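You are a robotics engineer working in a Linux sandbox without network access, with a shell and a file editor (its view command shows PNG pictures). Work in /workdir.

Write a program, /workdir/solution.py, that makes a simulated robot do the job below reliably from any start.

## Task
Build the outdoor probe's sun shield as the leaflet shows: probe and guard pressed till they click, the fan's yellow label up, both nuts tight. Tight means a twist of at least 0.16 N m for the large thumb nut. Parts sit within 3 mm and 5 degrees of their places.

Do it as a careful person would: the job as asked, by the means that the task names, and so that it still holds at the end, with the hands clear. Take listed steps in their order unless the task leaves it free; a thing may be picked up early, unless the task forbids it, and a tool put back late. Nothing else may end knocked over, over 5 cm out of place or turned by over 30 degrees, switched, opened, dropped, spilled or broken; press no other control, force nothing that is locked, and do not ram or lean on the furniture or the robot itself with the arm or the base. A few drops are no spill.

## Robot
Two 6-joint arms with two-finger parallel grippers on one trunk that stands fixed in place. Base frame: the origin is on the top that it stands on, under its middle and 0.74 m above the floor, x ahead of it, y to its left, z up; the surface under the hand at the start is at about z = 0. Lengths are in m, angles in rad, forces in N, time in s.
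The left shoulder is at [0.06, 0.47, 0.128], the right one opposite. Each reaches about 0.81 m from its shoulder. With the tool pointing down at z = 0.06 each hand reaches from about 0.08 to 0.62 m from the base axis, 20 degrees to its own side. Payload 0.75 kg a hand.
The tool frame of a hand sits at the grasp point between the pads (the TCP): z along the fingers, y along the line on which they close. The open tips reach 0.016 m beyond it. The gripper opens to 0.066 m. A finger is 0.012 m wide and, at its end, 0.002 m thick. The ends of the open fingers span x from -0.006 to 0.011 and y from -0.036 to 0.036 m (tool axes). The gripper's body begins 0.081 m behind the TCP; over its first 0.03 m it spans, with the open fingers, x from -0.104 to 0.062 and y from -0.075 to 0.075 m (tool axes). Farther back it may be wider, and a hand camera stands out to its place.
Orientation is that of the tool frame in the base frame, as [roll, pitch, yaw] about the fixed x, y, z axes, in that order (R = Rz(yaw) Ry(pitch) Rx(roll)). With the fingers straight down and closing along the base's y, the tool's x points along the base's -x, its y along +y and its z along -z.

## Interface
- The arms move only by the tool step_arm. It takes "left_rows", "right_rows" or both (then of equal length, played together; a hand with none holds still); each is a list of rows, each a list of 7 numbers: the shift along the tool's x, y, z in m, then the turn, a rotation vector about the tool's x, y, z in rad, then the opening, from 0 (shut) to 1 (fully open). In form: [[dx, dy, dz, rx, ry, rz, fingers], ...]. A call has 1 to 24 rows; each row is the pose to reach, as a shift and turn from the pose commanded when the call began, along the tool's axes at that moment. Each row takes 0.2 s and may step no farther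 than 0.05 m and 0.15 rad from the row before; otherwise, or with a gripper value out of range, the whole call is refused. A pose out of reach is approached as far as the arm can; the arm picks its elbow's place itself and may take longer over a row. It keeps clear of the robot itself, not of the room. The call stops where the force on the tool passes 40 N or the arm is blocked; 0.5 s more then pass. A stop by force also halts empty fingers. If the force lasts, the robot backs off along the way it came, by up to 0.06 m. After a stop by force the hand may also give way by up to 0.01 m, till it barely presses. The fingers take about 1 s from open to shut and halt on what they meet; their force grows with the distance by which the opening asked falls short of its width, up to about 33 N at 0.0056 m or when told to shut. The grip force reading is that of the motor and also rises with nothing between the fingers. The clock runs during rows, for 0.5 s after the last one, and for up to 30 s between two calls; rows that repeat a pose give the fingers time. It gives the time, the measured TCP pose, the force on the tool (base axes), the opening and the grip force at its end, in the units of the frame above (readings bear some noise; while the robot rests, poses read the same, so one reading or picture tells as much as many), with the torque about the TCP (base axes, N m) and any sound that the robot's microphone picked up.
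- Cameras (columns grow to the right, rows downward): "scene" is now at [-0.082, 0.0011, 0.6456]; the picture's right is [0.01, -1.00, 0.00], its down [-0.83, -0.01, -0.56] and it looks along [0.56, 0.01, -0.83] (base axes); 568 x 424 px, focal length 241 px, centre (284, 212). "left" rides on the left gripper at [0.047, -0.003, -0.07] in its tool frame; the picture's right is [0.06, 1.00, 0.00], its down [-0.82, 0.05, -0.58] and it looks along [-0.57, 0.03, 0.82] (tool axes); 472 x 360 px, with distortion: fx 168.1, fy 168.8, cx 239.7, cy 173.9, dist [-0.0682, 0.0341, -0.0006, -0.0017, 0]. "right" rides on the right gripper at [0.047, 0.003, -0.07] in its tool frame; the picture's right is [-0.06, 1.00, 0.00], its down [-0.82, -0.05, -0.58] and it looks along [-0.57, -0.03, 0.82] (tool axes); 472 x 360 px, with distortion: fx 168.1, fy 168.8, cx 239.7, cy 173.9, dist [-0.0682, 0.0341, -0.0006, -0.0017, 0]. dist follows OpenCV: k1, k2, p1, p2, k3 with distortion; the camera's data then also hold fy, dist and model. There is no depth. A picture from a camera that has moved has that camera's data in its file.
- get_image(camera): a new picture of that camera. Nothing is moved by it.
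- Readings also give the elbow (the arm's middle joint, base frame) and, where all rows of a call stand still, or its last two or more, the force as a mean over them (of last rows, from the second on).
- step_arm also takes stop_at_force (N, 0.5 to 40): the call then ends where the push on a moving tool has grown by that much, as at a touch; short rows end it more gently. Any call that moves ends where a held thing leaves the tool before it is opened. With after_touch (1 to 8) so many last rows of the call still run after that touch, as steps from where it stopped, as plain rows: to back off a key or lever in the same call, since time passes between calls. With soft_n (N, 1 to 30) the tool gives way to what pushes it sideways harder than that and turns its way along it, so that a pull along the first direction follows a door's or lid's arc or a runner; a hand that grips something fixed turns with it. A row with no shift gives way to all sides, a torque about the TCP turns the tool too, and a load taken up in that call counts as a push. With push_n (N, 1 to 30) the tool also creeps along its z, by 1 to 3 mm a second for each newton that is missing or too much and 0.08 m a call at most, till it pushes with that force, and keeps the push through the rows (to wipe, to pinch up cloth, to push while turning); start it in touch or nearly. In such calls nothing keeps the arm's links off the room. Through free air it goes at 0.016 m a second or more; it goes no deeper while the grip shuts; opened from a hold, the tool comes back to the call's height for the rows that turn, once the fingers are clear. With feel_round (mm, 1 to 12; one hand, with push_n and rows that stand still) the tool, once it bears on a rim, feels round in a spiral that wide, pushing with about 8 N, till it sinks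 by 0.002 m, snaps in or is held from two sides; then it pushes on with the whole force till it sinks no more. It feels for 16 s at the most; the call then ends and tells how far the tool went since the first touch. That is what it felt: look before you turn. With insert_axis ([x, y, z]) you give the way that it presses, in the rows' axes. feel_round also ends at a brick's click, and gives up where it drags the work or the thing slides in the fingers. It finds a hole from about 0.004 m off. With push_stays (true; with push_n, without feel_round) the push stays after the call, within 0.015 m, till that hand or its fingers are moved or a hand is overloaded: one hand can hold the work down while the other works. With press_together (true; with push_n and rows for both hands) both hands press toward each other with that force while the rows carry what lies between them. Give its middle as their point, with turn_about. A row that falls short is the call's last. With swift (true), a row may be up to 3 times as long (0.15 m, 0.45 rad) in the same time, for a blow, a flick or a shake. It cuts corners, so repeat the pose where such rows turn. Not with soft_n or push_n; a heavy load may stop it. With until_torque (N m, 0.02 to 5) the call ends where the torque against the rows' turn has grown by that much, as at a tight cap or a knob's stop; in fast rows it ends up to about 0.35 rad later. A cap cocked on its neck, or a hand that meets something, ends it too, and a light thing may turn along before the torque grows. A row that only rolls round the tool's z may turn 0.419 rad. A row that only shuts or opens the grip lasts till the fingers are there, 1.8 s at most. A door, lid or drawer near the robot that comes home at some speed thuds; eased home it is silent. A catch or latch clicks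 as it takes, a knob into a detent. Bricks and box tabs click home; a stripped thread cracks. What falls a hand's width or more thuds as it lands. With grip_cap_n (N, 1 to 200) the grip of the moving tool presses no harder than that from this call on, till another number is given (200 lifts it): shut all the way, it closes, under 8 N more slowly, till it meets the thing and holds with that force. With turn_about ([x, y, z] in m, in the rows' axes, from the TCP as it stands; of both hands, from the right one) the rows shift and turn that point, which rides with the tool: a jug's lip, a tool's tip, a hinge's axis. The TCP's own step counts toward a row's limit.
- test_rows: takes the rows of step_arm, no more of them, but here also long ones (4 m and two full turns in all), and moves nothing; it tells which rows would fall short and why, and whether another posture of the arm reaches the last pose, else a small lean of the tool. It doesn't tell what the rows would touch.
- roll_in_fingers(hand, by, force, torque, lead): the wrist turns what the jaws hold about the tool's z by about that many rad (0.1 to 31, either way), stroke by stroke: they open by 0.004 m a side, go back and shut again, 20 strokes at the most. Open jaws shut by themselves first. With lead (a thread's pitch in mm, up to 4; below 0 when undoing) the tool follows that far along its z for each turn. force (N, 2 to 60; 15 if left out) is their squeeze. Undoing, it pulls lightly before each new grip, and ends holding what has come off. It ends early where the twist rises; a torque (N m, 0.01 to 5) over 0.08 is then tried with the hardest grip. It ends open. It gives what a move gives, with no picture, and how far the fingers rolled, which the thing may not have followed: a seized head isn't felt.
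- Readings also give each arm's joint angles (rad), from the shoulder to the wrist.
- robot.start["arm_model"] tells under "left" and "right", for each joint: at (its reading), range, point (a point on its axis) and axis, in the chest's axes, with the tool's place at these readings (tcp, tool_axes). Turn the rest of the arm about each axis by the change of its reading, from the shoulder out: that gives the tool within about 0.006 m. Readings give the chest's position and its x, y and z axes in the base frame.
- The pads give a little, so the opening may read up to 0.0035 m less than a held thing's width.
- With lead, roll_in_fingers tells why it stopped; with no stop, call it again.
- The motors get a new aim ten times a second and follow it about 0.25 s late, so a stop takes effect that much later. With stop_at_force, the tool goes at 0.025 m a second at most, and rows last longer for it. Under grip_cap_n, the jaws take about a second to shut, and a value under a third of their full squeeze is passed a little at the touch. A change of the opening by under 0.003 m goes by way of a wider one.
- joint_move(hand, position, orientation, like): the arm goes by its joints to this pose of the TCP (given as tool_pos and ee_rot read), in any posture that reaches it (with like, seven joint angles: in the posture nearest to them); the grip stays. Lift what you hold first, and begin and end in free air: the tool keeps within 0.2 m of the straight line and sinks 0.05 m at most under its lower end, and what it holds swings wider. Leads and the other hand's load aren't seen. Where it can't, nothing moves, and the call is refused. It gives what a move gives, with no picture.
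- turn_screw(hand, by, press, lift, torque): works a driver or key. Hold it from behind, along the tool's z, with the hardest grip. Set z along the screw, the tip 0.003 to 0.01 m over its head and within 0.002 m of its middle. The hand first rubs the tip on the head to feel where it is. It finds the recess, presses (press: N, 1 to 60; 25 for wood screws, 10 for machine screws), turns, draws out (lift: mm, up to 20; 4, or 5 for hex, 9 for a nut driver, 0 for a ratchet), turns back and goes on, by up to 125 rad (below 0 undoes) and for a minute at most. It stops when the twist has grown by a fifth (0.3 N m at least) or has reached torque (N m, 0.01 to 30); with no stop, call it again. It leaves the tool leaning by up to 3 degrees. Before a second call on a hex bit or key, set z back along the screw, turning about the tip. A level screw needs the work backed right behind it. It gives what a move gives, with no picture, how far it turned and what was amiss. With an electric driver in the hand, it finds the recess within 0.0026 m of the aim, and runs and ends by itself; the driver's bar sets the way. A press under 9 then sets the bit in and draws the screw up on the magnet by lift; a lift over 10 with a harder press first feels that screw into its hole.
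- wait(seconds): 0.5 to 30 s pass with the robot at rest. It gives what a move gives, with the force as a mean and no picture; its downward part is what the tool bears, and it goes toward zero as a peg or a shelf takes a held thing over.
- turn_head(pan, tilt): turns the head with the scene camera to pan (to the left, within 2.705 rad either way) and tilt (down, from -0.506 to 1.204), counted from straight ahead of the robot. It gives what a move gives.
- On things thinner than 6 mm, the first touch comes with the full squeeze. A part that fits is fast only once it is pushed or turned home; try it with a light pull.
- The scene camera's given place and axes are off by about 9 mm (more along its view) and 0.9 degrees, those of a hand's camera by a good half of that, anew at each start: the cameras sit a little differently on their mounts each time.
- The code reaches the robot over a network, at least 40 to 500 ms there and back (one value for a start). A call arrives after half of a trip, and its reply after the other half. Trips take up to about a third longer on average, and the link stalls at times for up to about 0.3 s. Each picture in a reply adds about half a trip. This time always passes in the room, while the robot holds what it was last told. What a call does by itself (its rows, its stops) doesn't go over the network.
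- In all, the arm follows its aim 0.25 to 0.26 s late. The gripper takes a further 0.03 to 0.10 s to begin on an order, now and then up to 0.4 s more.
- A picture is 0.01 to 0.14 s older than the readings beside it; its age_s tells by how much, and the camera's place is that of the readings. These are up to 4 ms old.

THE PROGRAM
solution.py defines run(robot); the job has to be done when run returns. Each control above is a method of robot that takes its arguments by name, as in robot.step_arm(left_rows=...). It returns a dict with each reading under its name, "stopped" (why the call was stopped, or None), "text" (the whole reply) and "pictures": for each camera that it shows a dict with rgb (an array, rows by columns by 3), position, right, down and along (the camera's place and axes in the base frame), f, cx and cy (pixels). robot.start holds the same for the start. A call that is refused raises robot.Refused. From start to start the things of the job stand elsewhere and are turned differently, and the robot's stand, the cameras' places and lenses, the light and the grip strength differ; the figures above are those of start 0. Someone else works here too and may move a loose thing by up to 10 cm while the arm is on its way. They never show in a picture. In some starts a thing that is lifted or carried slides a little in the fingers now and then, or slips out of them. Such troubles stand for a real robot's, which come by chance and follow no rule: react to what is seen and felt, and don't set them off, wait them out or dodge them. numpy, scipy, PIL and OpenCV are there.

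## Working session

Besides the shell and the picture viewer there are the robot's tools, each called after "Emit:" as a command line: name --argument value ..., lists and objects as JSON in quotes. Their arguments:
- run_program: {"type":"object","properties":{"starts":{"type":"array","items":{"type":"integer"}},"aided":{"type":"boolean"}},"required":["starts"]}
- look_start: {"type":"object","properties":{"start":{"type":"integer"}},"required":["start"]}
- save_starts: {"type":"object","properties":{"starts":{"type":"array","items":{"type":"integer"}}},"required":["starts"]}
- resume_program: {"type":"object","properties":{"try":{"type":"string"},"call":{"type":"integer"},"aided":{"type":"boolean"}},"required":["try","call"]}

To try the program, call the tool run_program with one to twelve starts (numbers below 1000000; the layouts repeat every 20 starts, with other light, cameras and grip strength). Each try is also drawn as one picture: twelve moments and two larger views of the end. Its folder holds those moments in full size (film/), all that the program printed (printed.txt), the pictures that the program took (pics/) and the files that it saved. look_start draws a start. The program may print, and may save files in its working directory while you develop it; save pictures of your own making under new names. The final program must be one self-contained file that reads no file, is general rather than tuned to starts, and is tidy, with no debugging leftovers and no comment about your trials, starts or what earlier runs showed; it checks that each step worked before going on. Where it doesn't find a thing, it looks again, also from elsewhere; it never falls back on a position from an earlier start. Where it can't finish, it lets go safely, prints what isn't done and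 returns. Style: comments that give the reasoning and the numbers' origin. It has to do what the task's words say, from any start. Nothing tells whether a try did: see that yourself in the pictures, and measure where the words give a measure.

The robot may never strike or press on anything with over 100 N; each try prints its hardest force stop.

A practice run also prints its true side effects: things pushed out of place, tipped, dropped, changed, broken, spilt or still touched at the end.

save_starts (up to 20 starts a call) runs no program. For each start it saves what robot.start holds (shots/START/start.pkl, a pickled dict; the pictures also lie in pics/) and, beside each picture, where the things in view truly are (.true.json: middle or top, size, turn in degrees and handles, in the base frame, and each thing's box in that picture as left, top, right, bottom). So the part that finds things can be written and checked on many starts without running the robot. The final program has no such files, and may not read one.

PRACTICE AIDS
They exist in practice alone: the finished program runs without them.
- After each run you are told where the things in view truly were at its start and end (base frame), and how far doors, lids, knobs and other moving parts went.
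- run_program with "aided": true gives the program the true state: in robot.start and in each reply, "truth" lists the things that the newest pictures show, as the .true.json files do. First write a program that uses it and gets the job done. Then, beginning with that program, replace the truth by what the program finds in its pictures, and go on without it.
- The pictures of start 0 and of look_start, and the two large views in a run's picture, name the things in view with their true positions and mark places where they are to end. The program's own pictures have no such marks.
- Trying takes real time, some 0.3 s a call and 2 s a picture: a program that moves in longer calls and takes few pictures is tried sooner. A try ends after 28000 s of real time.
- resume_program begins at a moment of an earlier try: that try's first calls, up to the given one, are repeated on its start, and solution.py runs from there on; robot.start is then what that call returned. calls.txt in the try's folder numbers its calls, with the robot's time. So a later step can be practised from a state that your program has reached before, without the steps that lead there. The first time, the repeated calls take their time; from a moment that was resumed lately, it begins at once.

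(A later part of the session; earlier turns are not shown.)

```bash
cd /workdir && ls && ls src && wc -l src/* && cat tools/build.sh tools/dev.sh tools/odd.sh && ls runs | tail -30
```

```text
__pycache__
dev
pics
runs
shots
solution.py
src
start0
tools
v
10_geometry.py
20_vision.py
30_shapes.py
40_arm.py
50_room.py
60_finding.py
65_survey.py
70_handling.py
80_building.py
85_nuts.py
90_run.py
   140 src/10_geometry.py
   267 src/20_vision.py
   231 src/30_shapes.py
   279 src/40_arm.py
   222 src/50_room.py
   271 src/60_finding.py
   247 src/65_survey.py
   291 src/70_handling.py
   216 src/80_building.py
    86 src/85_nuts.py
    69 src/90_run.py
  2319 total
#!/bin/bash
# build.sh [extra files...] : src + extras (+ recorder if any extra is given)
cd /workdir; if [ $# -gt 0 ]; then cat src/*.py "$@" dev/rec.py > solution.py; else cat src/*.py > solution.py; fi; python -m py_compile solution.py && wc -l solution.py
#!/bin/bash
/workdir/tools/build.sh dev/x_util.py dev/x_trace.py "$@"
#!/bin/bash
# odd.sh run... : trace lines with something unusual
for r in "$@"; do echo "== $(basename $r)"; sed -E 's/(down hold[^ ]*( [^ ]*\)[^ ]*)?) BLOCK F[0-9]*\([^)]*\)/\1 _/g; s/<#[0-9]* heard: snap>/snap/; s/ v\b( v\b)+ / v /g; s/Setback: //; s/stopped in row /r/g; s/ \((left|right) hand\): the held thing left the tool[^>]*/ LEFT/g' $r/trace.txt | grep -E "${PAT:-\*\*|NOTSEAT|<#[0-9]* [^t]}" | awk '{k=$0; gsub(/[0-9]/,"",k); if(k!=p) print; p=k}' | cut -c1-${W:-420}; done
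030_start162
031_start157
031_start159
031_start160
031_start163
031_start164
031_start165
031_start166
032_start180
032_start181
032_start182
032_start183
032_start184
032_start185
032_start186
032_start187
032_start195
032_start197
033_start186
034_start186
035_start188
035_start189
035_start190
035_start191
035_start192
035_start193
035_start194
035_start196
035_start198
035_start199
```

```bash
cd /workdir && W=400 tools/odd.sh runs/035_start196 | head -60
```

```text
== 035_start196
2 louvre ri #132 [L0#132 loc87 loc91 v o32.5] <#141 DROP 4> ** the louvre ring has slipped out of the fingers **
7 short spa #322 [L30#322 loc100 v o11.3] <#332 DROP 17> ** the short spacer has slipped out of the fingers **
14 long spac #599 ** no hand can take the long spacer **
14 long spac #600 AGAIN#600 stk83 stk75 stk81 SEEK long  0.65 (343 -312 19)t0 true(-0.1 5.4 -0.0)T0 ** no hand can take the long spacer **
14 long spac #652 AGAIN#652 stk83 stk80 stk89 SEEK long  0.75 (664 374 10)t15 true(-301.0 -235.1 101.6)T0 [L40#703 ** there is no free way for the hand **
14 long spac #705 [L40#705 ** there is no free way for the hand **
14 long spac #725 [L40#725 ** there is no free way for the hand ** ** Not done: the long spacer is not on, the roof is not on, the thumb nut is not on, the thumb nut is not on, the nuts are not both tight ** ** sim 1531 s, 727 calls ** ** real 2791 s cpu 322 s **
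```

```bash
cd /workdir && cat src/50_room.py src/70_handling.py
```

```text
# ----------------------------------------------------------------------------
# The shield as far as it is built
# ----------------------------------------------------------------------------

PLATE_THICKNESS, PLATE_TOP = 2.4 * MM, 14 * MM
THREAD_START = ROD_TOP - 6 * MM  # a nut drops this far down a rod before its thread takes


class Stack:
    """The foot and what is on it. The foot is loose, so its pose is measured afresh for each part."""

    def __init__(self):
        self.pose, self.measured = np.eye(4), False
        self.fitted = []  # parts, with poses in the foot's axes

    @property
    def position(self):
        return self.pose[:3, 3]

    @property
    def top(self):
        """How high the uppermost plate's face lies, at first the foot's."""
        return max([FOOT_TOP] + [part.position[2] + PLATE_TOP for part in self.fitted if part.kind in PLATES])

    @property
    def levels(self):
        """How high each rod is filled."""
        return [max([COLLAR_TOP, self.top] + [part.position[2] + part.kind.height for part in self.fitted
                                              if length(part.position[:2] - rod) < MM]) for rod in RODS]

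    def seat_of(self, kind, rod):
        """A part's place in the foot's axes, and how far above that it first meets what guides it."""
        level = THREAD_START if kind is NUT else self.levels[rod]
        if kind is PROBE:
            return upright(0, 0, SOCKET_TOP - 5.5 * MM), 5.5 * MM
        if kind is GUARD:
            return upright(0, 0, SOCKET_TOP + 19 * MM), 18.5 * MM
        if kind is FAN:
            return upright(0, 0, level), 10 * MM
        if kind in PLATES:
            return upright(0, 0, level + PLATE_THICKNESS - PLATE_TOP), ROD_TOP - level
        return upright(*RODS[rod], level), ROD_TOP - level

    def perches(self, kind):
        """For each guide, the poses in which such a part can have come to rest on it."""
        seats = [self.seat_of(kind, rod) for rod in range(1 + (kind in ON_RODS))]
        return [[shifted(self.pose @ seat, UP * height) for height in np.arange(0, entry + 2 * MM, 2 * MM)]
                for seat, entry in seats]

    def body(self):
        foot = [hoop(FOOT_RADIUS, 4 * MM), hoop(FOOT_RADIUS, FOOT_TOP), hoop(45 * MM, FOOT_TOP),
                hoop(10.5 * MM, SOCKET_TOP)]
        return apply(self.pose, np.vstack(foot + [part.hull() for part in self.fitted]))

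    def hull(self):
        rods = [hoop(3 * MM, height, rod) for rod in RODS for height in np.arange(ROD_TOP, FOOT_TOP, -8 * MM)]
        return np.vstack([self.body(), apply(self.pose, np.vstack(rods))])

    def rims(self, eye):
        """What shows of the stack however it is turned: the foot's rim and the uppermost plate's."""
        plates = [part for part in self.fitted if part.kind in PLATES]
        if not plates:
            return foot_rim(eye)
        top = plates[-1].position
        return np.vstack([clear_of(foot_rim(eye), eye, RING.radius + MM, plates[0].position[2], top[2] + PLATE_TOP),
                          moved(plate_rim(eye - top), pose(top))])

    def shape(self, eye):
        """The outline of the uppermost plate (at first of the foot), the rods and the spacers on them."""
        plates = [k for k, part in enumerate(self.fitted) if part.kind in PLATES]
        if plates:
            edges, above = self.fitted[plates[-1]].shape(eye), self.fitted[plates[-1] + 1:]
            for rod in RODS:
                edges = clear_of(edges, eye, 3.5 * MM, 0, ROD_TOP, rod)
            edges = np.vstack([edges] + [rod_shape(eye, rod, level + 2 * MM)
                                         for rod, level in zip(RODS, self.levels) if level < ROD_TOP])
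        else:
            edges, above = foot_shape(eye), self.fitted
        for part in sorted(above, key=lambda part: -length(part.position - eye)):
            edges = clear_of(edges, eye, part.kind.radius + MM, part.position[2],
                             part.position[2] + part.kind.height + MM, part.position[:2])
            if part.kind in (SHORT, NUT):
                edges = np.vstack([edges, clear_of(part.shape(eye), eye, 4 * MM, 0, ROD_TOP, part.position[:2])])
        return edges


# ----------------------------------------------------------------------------
# What is where, and ways for the hands that keep clear of it
# ----------------------------------------------------------------------------

def gap_to(points, boxes, enough=0.025):
    """The least distance from any of the points to any of the boxes, up to `enough`; below 0 inside."""
    points = points[np.all((points > boxes[:, 0].min(0) - enough) & (points < boxes[:, 1].max(0) + enough), 1)]
    beyond = np.maximum(boxes[:, 0] - points[:, None], points[:, None] - boxes[:, 1])
    return np.min(length(np.maximum(beyond, 0)) + np.minimum(beyond.max(2), 0), initial=enough)


CELL = 2 * MM
TABLE = grid(np.arange(-15, 370) * CELL, np.arange(-280, 280) * CELL, [0]).reshape(385, 560, 3)  # all that is in reach
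BODY_CORNERS = np.vstack([grid(*box.T) for box in BODY_BOXES])
TRUNK = np.vstack([hoop(np.interp(height, (0.05, 0.13), (0.052, 0.028)), height)
                   for height in np.arange(0.005, 0.4, 0.015)])
RIM = np.vstack([grid(span(BOARD_HALF, 3 * MM), [BOARD_HALF, BOARD_HALF - 4 * MM], [BOARD_RIM]) @ rot_z(k * np.pi / 2)
                 for k in range(4)])


class Room:
    def __init__(self):
        self.stack, self.boards = Stack(), []
        self.loose, self.lost = [], []  # the parts still to go on; a lost one has its last known pose
        self.clutter = []  # spots where something else stands out, such as a board's own pegs and cups
        self.ruled_out = []  # spots where a part seemed to be and was not
        self.furniture = np.zeros((0, 3))
        self.changes = np.zeros(TABLE.shape[:2])  # for each cell, how new it looked at the last look round
        self.disturbed = False  # whether things may no longer be where they were seen

    def lose(self, part):
        self.loose = [other for other in self.loose if other is not part]
        self.lost.append(part)
        self.disturbed = True

    def odds(self, part):
        """What speaks for a part being just so, in the measure of its likeness.

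        What has fallen or was moved makes its place look new; what is not new stands upright.
        """
        others = self.loose + [Part(other.kind, self.stack.pose @ other.pose) for other in self.stack.fitted]
        taken = any(length(other.middle - part.middle) < 9 * MM and (other.kind in PLATES) == (part.kind in PLATES)
                    for other in others)
        return (0.5 * min(under(self.changes, part), 0.6) - 0.02 * part.tipped - 0.03 * (tilt_of(part.pose) > 45 * DEG)
                - 0.25 * sum(length(spot - part.middle) < 0.012 for spot in self.ruled_out) - taken)

    def inside_rim(self, points):
        """How far points lie inside the edge of a board; below 0 on the wood."""
        depths = [BOARD_HALF - abs(apply(inverse(board), points)[..., :2]).max(-1) for board in self.boards]
        return np.max(depths, 0, initial=-1)

    def ground(self, points):
        """How high the wood, a board or a loose plate lies below these points."""
        heights = BOARD_FLOOR * (self.inside_rim(points) > 0)
        for part in self.loose:
            if part.kind in PLATES:
                heights = np.maximum(heights, (part.position[2] + PLATE_TOP) * (part.gap_to(points) < -5 * MM))
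        return heights

    def on_ground(self, point):
        return upright(*point[:2], self.ground(point))

    def obstacles(self, but=None):
        pegs = [hoop(7 * MM, 15 * MM, spot[:2]) for spot in self.clutter
                if self.inside_rim(spot) > 0.015 and all(part.gap_to(spot) > 0 for part in self.loose)]
        return np.vstack([TRUNK, self.furniture, self.stack.hull()] + [apply(board, RIM) for board in self.boards]
                         + pegs + [part.hull() for part in self.loose if part is not but])

    @staticmethod
    def gaps(points, poses, opening, load=None):
        """The least gaps on these poses: at the fingers with their load, and at the hand's body."""
        near = np.vstack([apply(inverse(T), points[length(points - apply(T, -0.06 * UP)) < 0.18]) for T in poses])
        at_fingers = gap_to(near, finger_boxes(opening))
        at_body = min(gap_to(near, BODY_BOXES), min(apply(T, BODY_CORNERS)[:, 2].min() for T in poses) - BOARD_FLOOR)
        if load is not None:
            kind, hold = load
            near = apply(inverse(hold), near)
            at_fingers = min(at_fingers, gap_to(np.c_[length(near[:, :2]), near[:, 2]],
                                                np.array([[(-1, 0), (kind.radius, kind.height)]])))
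        return np.array([at_fingers, at_body])

    @staticmethod
    def forearm_clear(arm, points, T):
        return length(points[points[:, 2] > 0.08, None] - arm.forearm(T)).min() > 0.05

    def ease(self, arm, points, poses, opening, margin=8 * MM):
        """How well a straight way down suits an arm (more is better), or None if it cannot go it.

        The hand's body has to keep the margin: it sways by some millimetres on the way up.
        """
        # Within 3 cm of its full stretch the arm does not follow small steps.
        if not (arm.reaches(poses[0], 0.03) and arm.reaches(poses[-1], 0.02)):
            return None
        above = [shifted(poses[-1], UP * rise) for rise in np.arange(0.02, 0.13, 0.02)]
        gaps = self.gaps(points, poses + above, opening)
        if gaps[0] < 0 or gaps[1] < margin or not self.forearm_clear(arm, points, poses[0]):
            return None
        return (np.minimum(gaps, (6 * MM, 20 * MM)) @ (2, 1) + 0.3 * min(arm.spare_reach(poses[-1]), 0.045)
                - 1.5 * MM * abs(arm.joints_for(poses[0])[5]))

    def travel(self, arm, goal):
        """Up, across and down to the goal, crossing at the lowest height that keeps 2 cm from everything.

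        The way always ends sinking by more than the joints' slack, so the hand is ready to sink on.
        """
        def gap_along(*poses):
            fine = [poses[0]] + [T for a, b in zip(poses, poses[1:]) for T in arm.line(a, b, 0.015)]
            return self.gaps(points, fine, arm.opening if arm.load else max(arm.opening, arm.fingers),
                             arm.load and (arm.load.kind, arm.hold)).min()

        if arm.adrift:
            arm.anchor()
        points, ways = self.obstacles(), []
        hanging = Part(arm.load.kind, arm.hold).hull() if arm.load else PINCH[None]
        lowest = apply(goal, PINCH)[2] + 0.02
        for height in sorted({max(lowest, height) for height in (0.07, 0.11, 0.15, 0.19, 0.22)}):
            up, over = arm.raised(arm.goal, height), arm.raised(goal, height)
            # Both ends were chosen with a free way up, give or take 3 mm; but it may bend where the reach ends.
            if all(gap_along(low, high) > -3 * MM or gap_along(low) < MM
                   for low, high in ((arm.goal, up), (goal, over))):
                across = arm.sweep(up, over)
                gap = min([gap_along(up, *across)] + [apply(T, hanging)[:, 2].min() - BOARD_RIM for T in across])
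                ways.append((gap, arm.line(arm.goal, up, 0.025) + across + arm.line(over, goal, 0.02)))
                if ways[-1][0] >= 0.02:
                    break
        gap, way = max(ways, key=lambda way: way[0], default=(0, None))
        if gap < 6 * MM:
            arm.slide(arm.raised(arm.goal, min(apply(arm.goal, PINCH)[2] + 0.03, 0.2)), 5 * MM)  # back the way it came
            raise Setback("there is no free way for the hand")
        arm.trim = np.zeros(3)
        if not arm.play(way[:-1] + [between(way[-2], goal, 0.7), goal]):
            self.disturbed = True
            raise Setback("the arm was stopped on its way")
        arm.trim = -arm.miss(goal)


# ----------------------------------------------------------------------------
# Taking parts up and setting them down
# ----------------------------------------------------------------------------

PLAY, LEAST_PLAY = 11 * MM, 6 * MM  # how much wider than a part the fingers open round it
HOVER = 22 * MM  # how far above a part's top they stop for a look
# Leaning farther, the hand's body would meet the table; from one end to the other is a quarter turn.
ANY_LEAN = np.array([30, 20, 40, 10, 0, 50, -20, -30, -40]) * DEG
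ON_EDGE = 66 * DEG  # a ring that is let go at this tilt falls right way up


def column(T, lowest, highest):
    """Poses straight above this one, about a centimetre apart."""
    return [shifted(T, UP * height) for height in np.linspace(lowest, highest, 2 + int((highest - lowest) / 0.012))]


def backward_of(tool):
    return -unit(tool[:3, 2] * (1, 1, 0))


def on_edge(kind, place):
    return kind in PLATES and abs(place[2, 2]) < 0.5


def ways_to_hold(hold, place, period):
    """The tool's poses that bring a held part to this place, however it is turned about its axis."""
    return [turn @ inverse(hold) for turn in turned(place, 2 * np.pi, period or 15 * DEG)]


class Grasp:
    """Fingertips round one of a part's grips; the hand is turned from the part's yaw, and leans.

    It also rolls to meet a tipped part squarely. One that lies on its side may be taken by its ends.
    """

    def __init__(self, part, grip, turn, lean, play):
        self.part, self.turn, self.lean = part, turn, lean
        slant = np.arcsin(min(1.0, abs(hand_rotation(self.heading)[:, 1] @ part.pose[:3, 2])))
        self.endwise, self.roll = slant > 45 * DEG, min(slant, np.pi / 2 - slant)
        self.aside, self.height, self.width = (0.0, part.kind.height / 2, part.kind.height) if self.endwise else grip
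        self.opening = self.width + play

    @property
    def heading(self):
        return yaw_of(self.part.pose) + self.turn

    @property
    def pose(self):
        hand, axis = hand_rotation(self.heading, self.lean), self.part.pose[:3, 2]
        along = axis * (axis @ hand[:, 1])
        closing = unit(along if self.endwise else hand[:, 1] - along)
        hand = rot_exp(unit(np.cross(hand[:, 1], closing)) * self.roll) @ hand
        return pose(self.part.position + closing * self.aside + axis * self.height - hand @ PINCH, hand)

    def hold_from(self, tool):
        """The part's pose in the tool's axes, once the jaws have centred it and squared it up."""
        hold, grip = inverse(tool) @ self.part.pose, apply(inverse(self.part.pose) @ self.pose, PINCH)
        squared = unit(hold[:3, 2] * ((0, 1, 0) if self.endwise else (1, 0, 1)))
        turn = rot_exp(np.cross(hold[:3, 2], squared)) @ hold[:3, :3]
        return pose(apply(hold, grip) * (1, 0, 1) - turn @ grip, turn)

    def doubt(self):
        """What counts against it, in the measure of Room.ease; endless if the part itself is in the way."""
        kind = self.part.kind
        if self.roll > (35 if kind in PLATES else 25) * DEG:
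            return np.inf
        from_above = -self.pose[:3, 2] @ self.part.pose[:3, 2]
        if kind in PLATES and (abs(from_above) if kind is RING else from_above) < 0.6:
            return np.inf
        failures = sum(abs(wrap(self.heading - heading, np.pi)) < 20 * DEG for heading in self.part.failed)
        aslant = np.arccos(min(1.0, abs(from_above))) * (kind in (RING, DECK))
        second_best = 0.012 if self.endwise else 2 * abs(self.height - kind.grips[0, 1])
        return 0.02 * failures + 0.05 * (aslant + self.roll) + second_best


class Handler(Surveyor):
    def carry(self, arm, goal):
        try:
            self.go(arm, goal)
        finally:
            self.check_load(arm)

    def check_load(self, arm):
        if arm.opening < 0.6 * arm.width:
            part = arm.load
            part.pose = arm.pose @ arm.hold
            self.room.lose(part)
            self.let_go(arm, arm.width + LEAST_PLAY, 0.02)  # the fingers may have shut on a rod instead
            raise Setback(f"the {part.kind.name} has slipped out of the fingers")

    def best_grasp(self, arm, part, leans, suits, play=PLAY, beside=()):
        """The roomiest grasp whose hold suits what is to come, or None."""
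        points = np.vstack([self.room.obstacles(but=part), *(other.hull() for other in beside)])
        hover, options = part.hull()[:, 2].max() + HOVER, []
        grips = [grip for grip in part.kind.grips if part.tipped or abs(grip[1] - part.kind.grips[0, 1]) < 5 * MM]
        for rank, lean in enumerate(leans):
            for grip in grips:
                for turn in np.arange(0, 2 * np.pi, part.square_on or 15 * DEG):
                    grasp = Grasp(part, grip, turn, lean, play)
                    if grasp.doubt() < np.inf:
                        way = column(grasp.pose, 0, hover - apply(grasp.pose, PINCH)[2])
                        ease = self.room.ease(arm, points, way, grasp.opening, play - 3 * MM)
                        options += [] if ease is None else [(ease - 3 * MM * rank - grasp.doubt(), grasp)]
        unsuited = []
        for _, grasp in sorted(options, key=lambda option: -option[0]):
            hold = grasp.hold_from(grasp.pose)
            telling = hold if part.kind.period else hold[:, 2:]  # how a round part is turned makes no odds
            if not any(np.allclose(telling, other, atol=MM) for other in unsuited) and suits(hold):
                return grasp
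            unsuited.append(telling)
        return None

    def locate(self, part, view):
        """Measure a loose part from close by; gives whether it is still there."""
        kind = part.kind
        spread = [3 * MM, 3 * MM, 0.4 * MM, FIXED, FIXED, 0.1 if kind.period or part.tipped else FIXED]
        share, place = settle([view], kind.shape, [search([view], kind.shape, [part.pose], 8 * MM)[1]], spread)
        if kind in PLATES:  # from afar its rod holes may have been mistaken
            best_turn = search([view], kind.shape, turned(place, np.pi, DEG))[1]
            share, place = settle([view], kind.shape, [place, best_turn], spread)
            place = min(turned(place, 2 * np.pi, np.pi), key=lambda turn: apart(turn, part.pose)[1])
        # On the wood the guard shows faintly; less will do once a part was examined from three sides.
        if share < (0.3 if part.examined else 0.55) or label_missing(view, kind, place):
            return False
        part.pose = place
        return True

    def examine(self, arm, part):
        """Look at a part's place from three sides: it may have been moved, or lean, or have fallen over."""
        room, points, views = self.room, self.room.obstacles(), []
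        for heading in arm.bearing(part.middle) + np.array([-70, 0, 70]) * DEG:
            for height in part.middle[2] + np.array([0.06, 0.1, 0.14, 0.18]):
                goal = arm.raised(pinching(part.middle, heading, 20 * DEG), height)
                gap = room.gaps(points, column(goal, 0, 0.1), WIDEST).min()
                if gap > 0.015 and room.forearm_clear(arm, points, goal):
                    arm.fingers = WIDEST
                    self.go(arm, goal)
                    views.append(arm.look())
                    break
        room.lose(part)
        if len(part.failed) < 4 and self.seek(part, views):
            part.examined, room.disturbed = True, False
        else:  # perhaps something else was mistaken for it
            room.ruled_out.append(part.middle)
            part.failed = part.failed[-1:]

    def take(self, arm, grasp):
        part, kind, planned = grasp.part, grasp.part.kind, grasp.pose
        part.failed.append(grasp.heading)  # till it has worked
        hover, points = arm.raised(planned, part.hull()[:, 2].max() + HOVER), self.room.obstacles(but=part)
        # Wide open, as far as there is room, the fingers hide least.
        arm.fingers = max(np.linspace(WIDEST, grasp.opening, 5),
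                          key=lambda opening: min(self.room.gaps(points, column(hover, 0, 0.13), opening)[0], 8 * MM))
        self.go(arm, hover)
        if not self.locate(part, arm.look()):
            self.examine(arm, part)
            raise Setback(f"the {kind.name} is not as it was")
        if apart(planned, grasp.pose)[1] > 15 * DEG:
            raise Setback(f"the {kind.name} is turned otherwise than it seemed")
        arm.fingers = grasp.opening
        if arm.sink_to(grasp.pose) or length(arm.miss(grasp.pose)) < 2 * MM:
            arm.shut()
        if part.gap_to(self.room.stack.position) < FOOT_RADIUS + 5 * MM:
            self.room.stack.measured = False
        if not -4 * MM < arm.opening - grasp.width < 2 * MM:  # the pads give by up to 3.5 mm
            self.let_go(arm, grasp.opening, kind.height + 0.01)
            self.examine(arm, part)
            raise Setback(f"the fingers do not get hold of the {kind.name}")
        arm.load, arm.width, arm.hold = part, grasp.width, grasp.hold_from(arm.pose)
        self.room.loose.remove(part)

    def measure_hold(self, arm, view):
        """See how the load sits in the fingers, then hide it in the view. Gives whether it showed."""
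        def fitted(looseness, reaches):
            swing = Body(np.eye(4), looseness * np.array([0.6 * MM, 0.5 * MM, 2 * MM, droop, 0.08, 0.04]))
            sighting = Sighting(view, kind.shape, lambda: inverse(arm.mount.pose) @ plumb @ swing.pose @ hold,
                                [swing.change])
            return fit([sighting], [swing.change], reaches), plumb @ swing.pose @ hold

        # What slides in the fingers stays between them, goes mostly up or down, and swings about their tips.
        plumb = pose(PINCH, rot_y(np.arctan2(-arm.goal[2, 0], -arm.goal[2, 2])))
        kind, hold, droop = arm.load.kind, inverse(plumb) @ arm.hold, 0.05 if arm.load.kind in PLATES else 0.02
        firm, slid = fitted(1, (3, 2, 1.5, 1.5)), fitted(2, (16, 12, 9, 6, 4, 3, 2, 1.5))
        share, hold = slid if slid[0] > firm[0] + 0.08 else firm
        if share > 0.4:
            arm.hold = hold
        view.hide(Part(kind, inverse(arm.mount.pose) @ arm.hold).hull())
        return share > 0.4

    def let_go(self, arm, opening, away, toward=UP):
        """Open, and draw the fingers straight away, slowly at first."""
        arm.load = None
        arm.grip(opening)
        clear, end = shifted(arm.goal, toward * 0.012), arm.raised(shifted(arm.goal, toward * away))
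        arm.play(arm.line(arm.goal, clear, 4 * MM) + arm.line(clear, end, 0.015))

    def free_places(self, kind, tilt):
        """Level places with room round them, from which the left hand can take such a part by its upper end."""
        room, points = self.room, self.room.obstacles()
        radius = max(kind.radius, kind.height / 2 * np.sin(tilt))
        spots = np.array([spot for spot in TABLE[::5, ::5][self.open_table[::5, ::5]]
                          if abs(room.inside_rim(spot)) > radius + 0.012 and spot[0] > 0.1])
        gaps = KDTree(points[:, :2]).query(spots[:, :2])[0] - radius
        awkward = sum(np.maximum(length((spots - shoulder)[:, :2]) - 0.5, 0) for shoulder in SHOULDER.values())
        awkward += 2 * np.maximum(0.18 - length(spots), 0)  # close to the trunk
        period, step = (2 * np.pi, 30 * DEG) if tilt else (kind.square_on, 15 * DEG)
        tried, places = [], []
        for k in np.argsort(0.15 * awkward - np.minimum(gaps, 0.045)):
            if gaps[k] > 0.008 and all(length(spots[k] - spot) > 0.04 for spot in tried):
                tried.append(spots[k])
                for ground in turned(room.on_ground(spots[k]), period, step):
                    part = Part(kind, ground @ kind.resting(tilt))
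                    if tilt == ON_EDGE or self.best_grasp(self.left, part, [ANY_LEAN.max()] if tilt else kind.leans[:1],
                                                          lambda hold: hold[2, 2] < -0.6):
                        places.append(part.pose)
            if len(tried) >= 12 or len(places) >= 20:
                break
        return places

    def choices_of_places(self, kind):
        """Upright if it can be; else a quarter turn from that, so that the next hold gets it there."""
        yield self.free_places(kind, 0.0)
        yield self.free_places(kind, ON_EDGE if kind in PLATES else np.pi / 2)

    def best_way_down(self, arm, kind, hold, places):
        """The tool's pose that puts a part so held on the first of these places that it can."""
        def ease(goal):
            if on_edge(kind, goal @ hold):
                way = [shifted(goal, backward_of(goal) * by) for by in np.linspace(0, 0.1, 9)]
                return self.room.ease(arm, points, way, WIDEST)
            return self.room.ease(arm, points, column(goal, 0, 0.04), opening)

        points, opening = self.room.obstacles(), (kind.height if abs(hold[1, 2]) > 0.7 else kind.width) + PLAY
        for place in places:
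            goals = [goal for goal in ways_to_hold(hold, place, Part(kind, place).square_on)
                     if goal[2, 2] < -0.2 and abs(goal[2, 1]) < 0.35]
            eases = [(ease(goal) or 0) - 0.02 * abs(goal[2, 1]) for goal in goals]
            if max(eases, default=0) > 0.025:
                return goals[np.argmax(eases)]
        return None

    def set_down(self, arm, places=()):
        """Put the load on one of these places, else on any free one, else back where it came from."""
        room, kind = self.room, arm.load.kind
        goals = (self.best_way_down(arm, kind, arm.hold, choice)
                 for choice in itertools.chain([places], self.choices_of_places(kind)))
        goal = next((goal for goal in goals if goal is not None), arm.load.pose @ inverse(arm.hold))
        place = goal @ arm.hold
        self.carry(arm, shifted(goal, UP * 0.025))
        self.measure_hold(arm, arm.look())
        point, truer = arm.hold[:3, 3], place @ inverse(arm.hold)
        if room.ease(arm, room.obstacles(), column(truer, 0, 0.025), arm.width + PLAY) is not None:
            goal = truer
        goal = shifted(goal, place[:3, 3] - apply(goal, point))
        arm.sink_to(goal, point, 0.4 * MM)
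        self.check_load(arm)
        if arm.miss(goal, point)[2] > 8 * MM:
            arm.rise(0.02)
            room.furniture, room.disturbed = np.vstack([room.furniture, place[:3, 3]]), True
            raise Setback(f"something is in the way of the {kind.name}")
        place = shifted(place, arm.miss(goal, point) * (1, 1, 0))
        if on_edge(kind, place):  # it falls toward the hand, and off the fingers as they go
            self.let_go(arm, WIDEST, 0.1, backward_of(arm.goal))
            room.lose(Part(kind, place))
            raise Setback(f"the {kind.name} was tipped over and has to be found anew")
        self.let_go(arm, arm.width + PLAY, kind.height + 0.01)
        room.loose.append(Part(kind, place))
        return room.loose[-1]

    def move_nearer(self, parts):
        """Put one of these parts where and how the left hand can take it better; gives that one."""
        kind = parts[0].kind
        for places in self.choices_of_places(kind):
            for play, part in itertools.product((PLAY, LEAST_PLAY), parts):
                for arm in sorted(self.arms, key=lambda arm: length(part.position - SHOULDER[arm.side])):
                    grasp = self.best_grasp(arm, part, ANY_LEAN,
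                                            lambda hold: self.best_way_down(arm, kind, hold, places) is not None, play)
                    if grasp:
                        self.take(arm, grasp)
                        return self.set_down(arm, places)
        self.room.ruled_out.append(parts[0].middle)  # perhaps something else was mistaken for it
        self.room.lose(parts[0])
        raise Setback(f"no hand can take the {kind.name}")

    def free_hands(self):
        for arm in self.arms:
            if arm.load:
                self.check_load(arm)
                self.set_down(arm)
```

```bash
cd /workdir && cat src/65_survey.py src/90_run.py
```

```text
# ----------------------------------------------------------------------------
# Looking round: what is where, and how the arms' readings err
# ----------------------------------------------------------------------------

# Where the hands look from (fingertips' x and y, heading, lean): above the rods' height, so that
# between them they see the whole table within reach, nearly every place from two sides or more.
LOOKOUTS = {"left": [(0.32, 0.28, 120, 12), (0.27, 0.29, 80, 10), (0.36, 0.32, 30, 12), (0.37, 0.40, 5, 12),
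                     (0.31, 0.27, -60, 15), (0.36, 0.28, -120, 12), (0.46, 0.16, -15, 20), (0.44, 0.02, -80, 20),
                     (0.29, 0.04, -50, 20), (0.20, 0.06, -110, 15), (0.22, 0.19, -175, 12)],
            "right": [(0.30, -0.22, -75, 10), (0.37, -0.29, 10, 12), (0.50, -0.29, -5, 25), (0.56, -0.22, 25, 30),
                      (0.42, -0.10, 35, 22), (0.28, -0.28, 90, 12), (0.31, -0.13, 75, 20), (0.19, -0.14, 120, 15),
                      (0.23, -0.26, 175, 12)]}
OVER_RODS = ROD_TOP + 0.03


class Surveyor:
    def __init__(self, robot):
        self.robot = robot
        self.arms = self.left, self.right = Arm(robot, "left"), Arm(robot, "right")
        self.room = Room()
        self.head = None  # the scene camera's pose
        self.open_table = None  # the cells on which parts can lie
        self.first_views, self.stack_view = [], None  # the table at first, and the stack before the part in hand
        self.rounds = 0  # how often the table was searched for the part in hand

    def park(self, arm):
        """Straight ahead of its own shoulder, an arm is out of the other's way and out of sight."""
        rest = pose(SHOULDER[arm.side] + (0.28, 0, 0.11), hand_rotation(0))
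        if apart(arm.goal, rest)[0] > 0.04:
            self.room.travel(arm, rest)

    def go(self, arm, goal):
        self.park(self.right if arm is self.left else self.left)
        self.room.travel(arm, goal)

    def look_from_head(self):
        for arm in self.arms:
            self.park(arm)
        if self.head is None:
            self.robot.turn_head(pan=0.0, tilt=1.1)  # the whole table is then in the picture
        picture = self.robot.get_image(camera="scene")["pictures"]["scene"]
        if self.head is None:
            axes = np.c_[picture["right"], picture["down"], picture["along"]]
            self.head = Body(pose(picture["position"], rot_exp(rot_log(axes))), [0.012] * 3 + [0.9 * DEG] * 3)
        return View(picture, lambda: self.head.pose, [self.head.change])

    def look_round(self, aside=0.0):
        """The scene camera's view, and both hands' views turned aside by this much."""
        scene, views = self.look_from_head(), []
        for arm in (self.right, self.left):
            own = []
            for x, y, heading, lean in LOOKOUTS[arm.side]:
                arm.fingers = WIDEST
                self.go(arm, arm.raised(pinching((x, y, ROD_TOP), heading * DEG + aside, lean * DEG), OVER_RODS))
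                own.append(arm.look())
                if len(own) == len(LOOKOUTS[arm.side]) - 2 and not self.first_views:
                    arm.grip(0.02, rest=2)  # from here the fingers show well against the room
                    arm.measure_mount([own[-1], arm.look()])
            for view in own:
                arm.hide_fingers(view)
            views += own
        return scene, views

    def on_ray(self, place):
        """Where a thing is that the scene camera, in its given pose, seems to show at this place."""
        eye, ray = self.head.pose[:3, 3], self.head.pose[:3, :3] @ apply(inverse(self.head.guess), place[:3, 3])
        return pose(eye + ray * (place[2, 3] - eye[2]) / ray[2], place[:3, :3])

    def align(self, views, landmarks):
        """Make the hands' near views agree roughly with the scene camera.

        That puts things up to 3 cm off and a wrist may be 7 degrees off, which makes 25 pixels and
        more. Outlines may then settle on their neighbours' edges, so other beginnings are tried.
        """
        def tied(view, shape, place):
            return Sighting(view, shape, lambda: inverse(view.place()) @ self.on_ray(place), view.unknowns + [head])

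        head, reaches = self.head.change, (28, 24, 20, 16, 12, 8, 5, 3)
        sightings = [tied(view, shape, place) for shape, place in landmarks for view in views
                     if apart(view.place(), place)[0] < 0.45]
        for errors in (self.right.errors, self.left.errors):
            own, fits = [sighting for sighting in sightings if errors in sighting.unknowns], []
            for wrist in sorted(grid(*3 * [span(1.5, 1.5)]), key=length):
                head.value, errors.value = np.zeros(6), errors.mean + np.pad(wrist, (3, 6)) * errors.spread
                fits.append((fit(own, [errors, head], reaches), errors.value))
                if fits[-1][0] > 0.7:  # on the wrong edges the share stays near a half or below
                    break
            errors.value = max(fits, key=lambda result: result[0])[1]
        fit(sightings, [head] + [arm.errors for arm in self.arms], reaches[2:])

    def calibrate(self, scene, views, landmarks):
        """Learn the cameras' and arms' errors from (shape, rough pose) pairs; gives their true poses."""
        self.align(views, landmarks)
        bodies = [Body(self.on_ray(place), ON_THE_FLAT) for _, place in landmarks]
        sightings = [sight(view, shape, body) for (shape, _), body in zip(landmarks, bodies) for view in views + [scene]
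                     if view is scene or apart(view.place(), body.pose)[0] < 0.6]
        unknowns = [body.change for body in bodies] + [self.head.change] + [arm.errors for arm in self.arms]
        fit(sightings, unknowns, (8, 6, 4, 3))
        unknowns += [arm.mount.change for arm in self.arms] + [view.unknowns[-1] for view in views]
        share = fit(sightings + self.left.of_fingers + self.right.of_fingers, unknowns, (3, 2, 1.5))
        for arm in self.arms:
            arm.goal = arm.pose_at(arm.wanted)
        if share < 0.6:
            raise Setback("the pictures do not agree with each other")
        return [levelled(body.pose, body.guess[2, 3]) for body in bodies]

    def make_out(self, scene, views, kinds):
        """Fill the room with the boards, the foot, the furniture and the loose parts of these kinds."""
        room, plate_kinds = self.room, [kind for kind in kinds if kind in PLATES]
        self.head.change.value = np.zeros(6)
        room.boards = find_boards(scene)
        foot = find_discs(scene, foot_rim, 1)
        plates = [room.on_ground(place[:3, 3]) for place in find_discs(scene, plate_rim, len(plate_kinds), foot)]
        foot, *places = self.calibrate(scene, views, [(foot_rim, foot[0])] + [(plate_rim, place) for place in plates]
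                                       + [(board_shape, board) for board in room.boards])
        plates, room.boards = places[:len(plates)], places[len(plates):]
        self.turn_stack(views, foot)
        room.loose = name_plates(views + [scene], plates, plate_kinds)

        plain = find_open_table(scene)
        room.furniture = furniture_round(plain)
        # The trunk and the arms' black bases would pass for parts.
        off_robot = (length(TABLE) > 0.056) & ((TABLE[..., 0] > 0.23) | (abs(TABLE[..., 1]) < 0.36))
        self.open_table = ndimage.binary_erosion(plain, iterations=3) & off_robot
        uncovered = np.all([length((TABLE - thing.position)[..., :2]) > FOOT_RADIUS
                            for thing in room.loose + [room.stack]], 0)
        small, room.clutter = find_small_parts(views, room, self.open_table & uncovered,
                                               [kind for kind in kinds if kind not in PLATES])
        room.loose, self.first_views = room.loose + small, views
        missing = list(kinds)
        for part in room.loose:
            missing.remove(part.kind)
        for kind in missing:
            room.lose(Part(kind, room.stack.pose))

    def turn_stack(self, views, place):
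        """Put the stack there, turned as its rods show; they keep their numbers."""
        stack = self.room.stack
        turns = turned(upright(*place[:2, 3], 0, yaw_of(stack.pose) - np.pi / 2), np.pi, 2 * DEG)
        stack.pose = search(nearest_views(views, place[:3, 3] + UP * 0.06), stack.shape, turns)[1]

    def measure_stack(self, view):
        """Gives whether the stack shows within a centimetre of where it was."""
        stack = self.room.stack
        turns = [stack.pose @ upright(0, 0, 0, yaw) for yaw in span(12 * DEG, 2 * DEG)]
        share, place = settle([view], stack.shape, [stack.pose, search([view], stack.shape, turns, 0.01)[1]],
                              [2 * MM, 2 * MM, 0.1 * MM, FIXED, FIXED, 0.04], (5, 3, 2, 1.5))
        if share > 0.4:
            stack.pose = levelled(place, 0.0)
        return share > 0.4

    def look_at_stack(self, aside=0.0, height=OVER_RODS):
        """From above the rods' tops and square to their line, both stand clear between the fingers."""
        arm, stack = self.left, self.room.stack
        bearing = arm.bearing(stack.position)
        heading = bearing + wrap(yaw_of(stack.pose) + np.pi / 2 - bearing, np.pi) + aside
        arm.fingers = WIDEST
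        self.go(arm, arm.raised(pinching(stack.position + rot_z(heading) @ (-0.015, 0, 0), heading, 12 * DEG), height))
        view = arm.look()
        stack.measured = self.measure_stack(view)
        return view

    def look_again(self):
        """See what is still where it was, and seek the rest all over the table, each time from elsewhere."""
        room = self.room
        scene, views = self.look_round((0.0, 0.3, -0.3)[self.rounds % 3])
        self.rounds += 1
        self.find_stack_and_boards(scene, views)
        views += [self.look_at_stack(aside, OVER_RODS + 0.02 * bool(aside)) for aside in (0.6, -0.6, 0.0)]
        self.take_stock(views)
        for part in list(room.lost):
            self.seek(part, views, scene)
        room.disturbed = False

    def find_stack_and_boards(self, scene, views):
        room, stack = self.room, self.room.stack
        fits = [settle(nearest_views(views, place[:3, 3], 6), stack.rims, [place], ON_THE_FLAT, (8, 5, 3, 2))
                for place in [stack.pose] + find_discs(scene, stack.rims, 1)]
        self.turn_stack(views, fits[int(fits[1][0] > fits[0][0] + 0.15)][1])
        room.boards = [levelled(settle(views + [scene], board_shape, [board], ON_THE_FLAT, (8, 5, 3, 2))[1], 0.0)
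                       for board in room.boards]

    def take_stock(self, views):
        """Note where table and stack (in the last view) have changed, and which parts have gone from there."""
        room, stack = self.room, self.room.stack
        for view, earlier in zip(views, self.first_views):
            view.earlier = earlier
        views[-1].earlier = self.stack_view or views[-1]
        beside = [view.without([stack.body()]) for view in views[:len(self.first_views)]]
        room.changes = np.where(length(TABLE - stack.position) < FOOT_RADIUS,
                                plan_of(views[-1:], newness, stack.top + 7 * MM),
                                plan_of(beside, newness, room.ground(TABLE) + 7 * MM))
        for part in room.loose:
            near, changed = nearest_views(beside, part.middle, 3), under(room.changes, part) > 0.3
            if near and changed and guess_at(near, part.kind, [part.pose], 2.4 * MM)[0] < SURELY_LIKE:
                room.lose(part)

    def on_stack(self, part, views, half):
        """Matches for a part on a rod, in the middle or where the top looks new."""
        room, stack, kind = self.room, self.room.stack, part.kind
        top, new = length(TABLE - stack.position) < FOOT_RADIUS, cv2.GaussianBlur(room.changes, (0, 0), 2)
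        spots = [stack.position] if kind in PLATES else peaks_of(new, top, 0.1, 8)
        spots += [part.middle] * int(part.gap_to(stack.position) < FOOT_RADIUS - kind.radius)
        ways = [way for spot in spots for way in ways_to_lie(kind, upright(*spot[:2], stack.top))]
        return (match_fallen(views, kind, stack.perches(kind), 1.2 * MM, lambda found: room.odds(found) + 0.1)
                + match_fallen(views, kind, ways, half, room.odds))

    def on_table(self, part, views, scene, half):
        room, kind = self.room, part.kind
        known = [other.hull() for other in room.loose if (other.kind in PLATES) == (kind in PLATES)]
        known.append(room.stack.body())
        views, standing = [view.without(known) for view in views], []
        if kind in PLATES:
            steps = span(2 * half * bool(scene), 2 * half)
            spots = list(part.middle + grid(steps, steps, [0]))
            spots += [place[:3, 3] for place in find_discs(scene.without(known), plate_rim, 2)] if scene else []
        else:
            allowed = self.open_table & (part.gap_to(TABLE) < (1.0 if scene else 0.11))
            standing = (long_spacer_spots if kind is LONG else odd_spots)(views, allowed)
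            new = cv2.GaussianBlur(room.changes, (0, 0), 2) if scene else 1.0
            odd = plan_of(views, oddness, room.ground(TABLE) + 7 * MM)
            spots = [part.middle] + peaks_of(new * odd, allowed, 0.1, 25 if scene else 8)
        ways = [way for spot in spots for way in ways_to_lie(kind, room.on_ground(spot))]
        ways += [ways_to_lie(kind, room.on_ground(spot))[0] for spot in standing]
        return match_fallen(views, kind, ways, half, room.odds)

    def seek(self, part, views, scene=None):
        """Look for a lost part, lying any way round: near where it last was, or with a scene everywhere.

        From afar the best match is worth a closer look; from close by it has to be a good one.
        """
        room, kind = self.room, part.kind
        half = 0.066 if kind in PLATES else max(5 * MM, 0.6 * kind.radius, 0.25 * kind.height)
        matches = self.on_table(part, views, scene, half)
        if scene or part.gap_to(room.stack.position) < FOOT_RADIUS:
            matches += self.on_stack(part, views, half)
        score, found = max(matches, key=lambda match: match[0], default=(0, None))
        if score < (FAINTLY_LIKE if scene else SURELY_LIKE):
            return False
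        if length(found.middle - part.middle) > 0.02:
            part.failed, part.examined = [], False
        part.pose = found.pose
        room.lost.remove(part)
        room.loose.append(part)
        return True


# ----------------------------------------------------------------------------
# The job
# ----------------------------------------------------------------------------

# The leaflet's order: what goes on, and on which rod.
STEPS = ([(PROBE, 0), (GUARD, 0)] + 3 * [(RING, 0), (SHORT, 0), (SHORT, 1)]
         + [(DECK, 0), (FAN, 0), (LONG, 0), (LONG, 1), (ROOF, 0), (NUT, 0), (NUT, 1)])
ATTEMPTS = 14  # at any one step


class Job(Tightener):
    def __init__(self, robot):
        super().__init__(robot)
        self.tight = []  # the nuts, as often as each was pulled tight
        self.faults = ["the shield is not looked over"]

    def nut_to_tighten(self):
        """Each nut is tightened as it goes on; the second may draw the roof from under the first."""
        nuts = [part for part in self.room.stack.fitted if part.kind is NUT]
        return next(iter((nuts + nuts[:-1])[len(self.tight):]), None)

    def next_step(self):
        fitted, nut = self.room.stack.fitted, self.nut_to_tighten()
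        if self.open_table is None:
            self.make_out(*self.look_round(), [kind for kind, _ in STEPS])
        elif nut:
            self.tighten(nut)
            self.tight.append(nut)
        elif len(fitted) < len(STEPS):
            self.fit_part(*STEPS[len(fitted)])
        else:
            self.look_over()

    def look_over(self):
        """The roof and the nuts lie at their heights only if all below them is in its place too."""
        views = [self.look_at_stack(aside) for aside in (0.0, 0.5, -0.5)]
        self.faults = [f"the {part.kind.name} is not seen in its place" for part in self.room.stack.fitted[-3:]
                       if not any(self.sits_well(view, part) for view in views)]
        self.faults += ["the guard has not stayed clicked home"] * (not self.latched(GUARD))

    def clear_hands(self):
        for arm in self.arms:
            self.park(arm)

    def persist(self, action, attempts):
        """Gives whether the action worked in the end; after a setback it begins anew with empty hands."""
        for _ in range(attempts):
            try:
                self.free_hands()
                action()
                return True
            except (Setback, self.robot.Refused) as setback:
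                print("Setback:", setback)
        return False

    def left_to_do(self):
        parts = [f"the {kind.name} is not on" for kind, _ in STEPS[len(self.room.stack.fitted):]]
        return parts + ["the nuts are not both tight"] * (len(self.tight) < 3) or self.faults


def run(robot):
    job = Job(robot)
    for _ in range(2 * len(STEPS)):
        if not (job.left_to_do() and job.persist(job.next_step, ATTEMPTS)):
            break
    job.persist(job.clear_hands, 4)
    print("Not done: " + ", ".join(job.left_to_do()) if job.left_to_do() else "The sun shield is built.")
```

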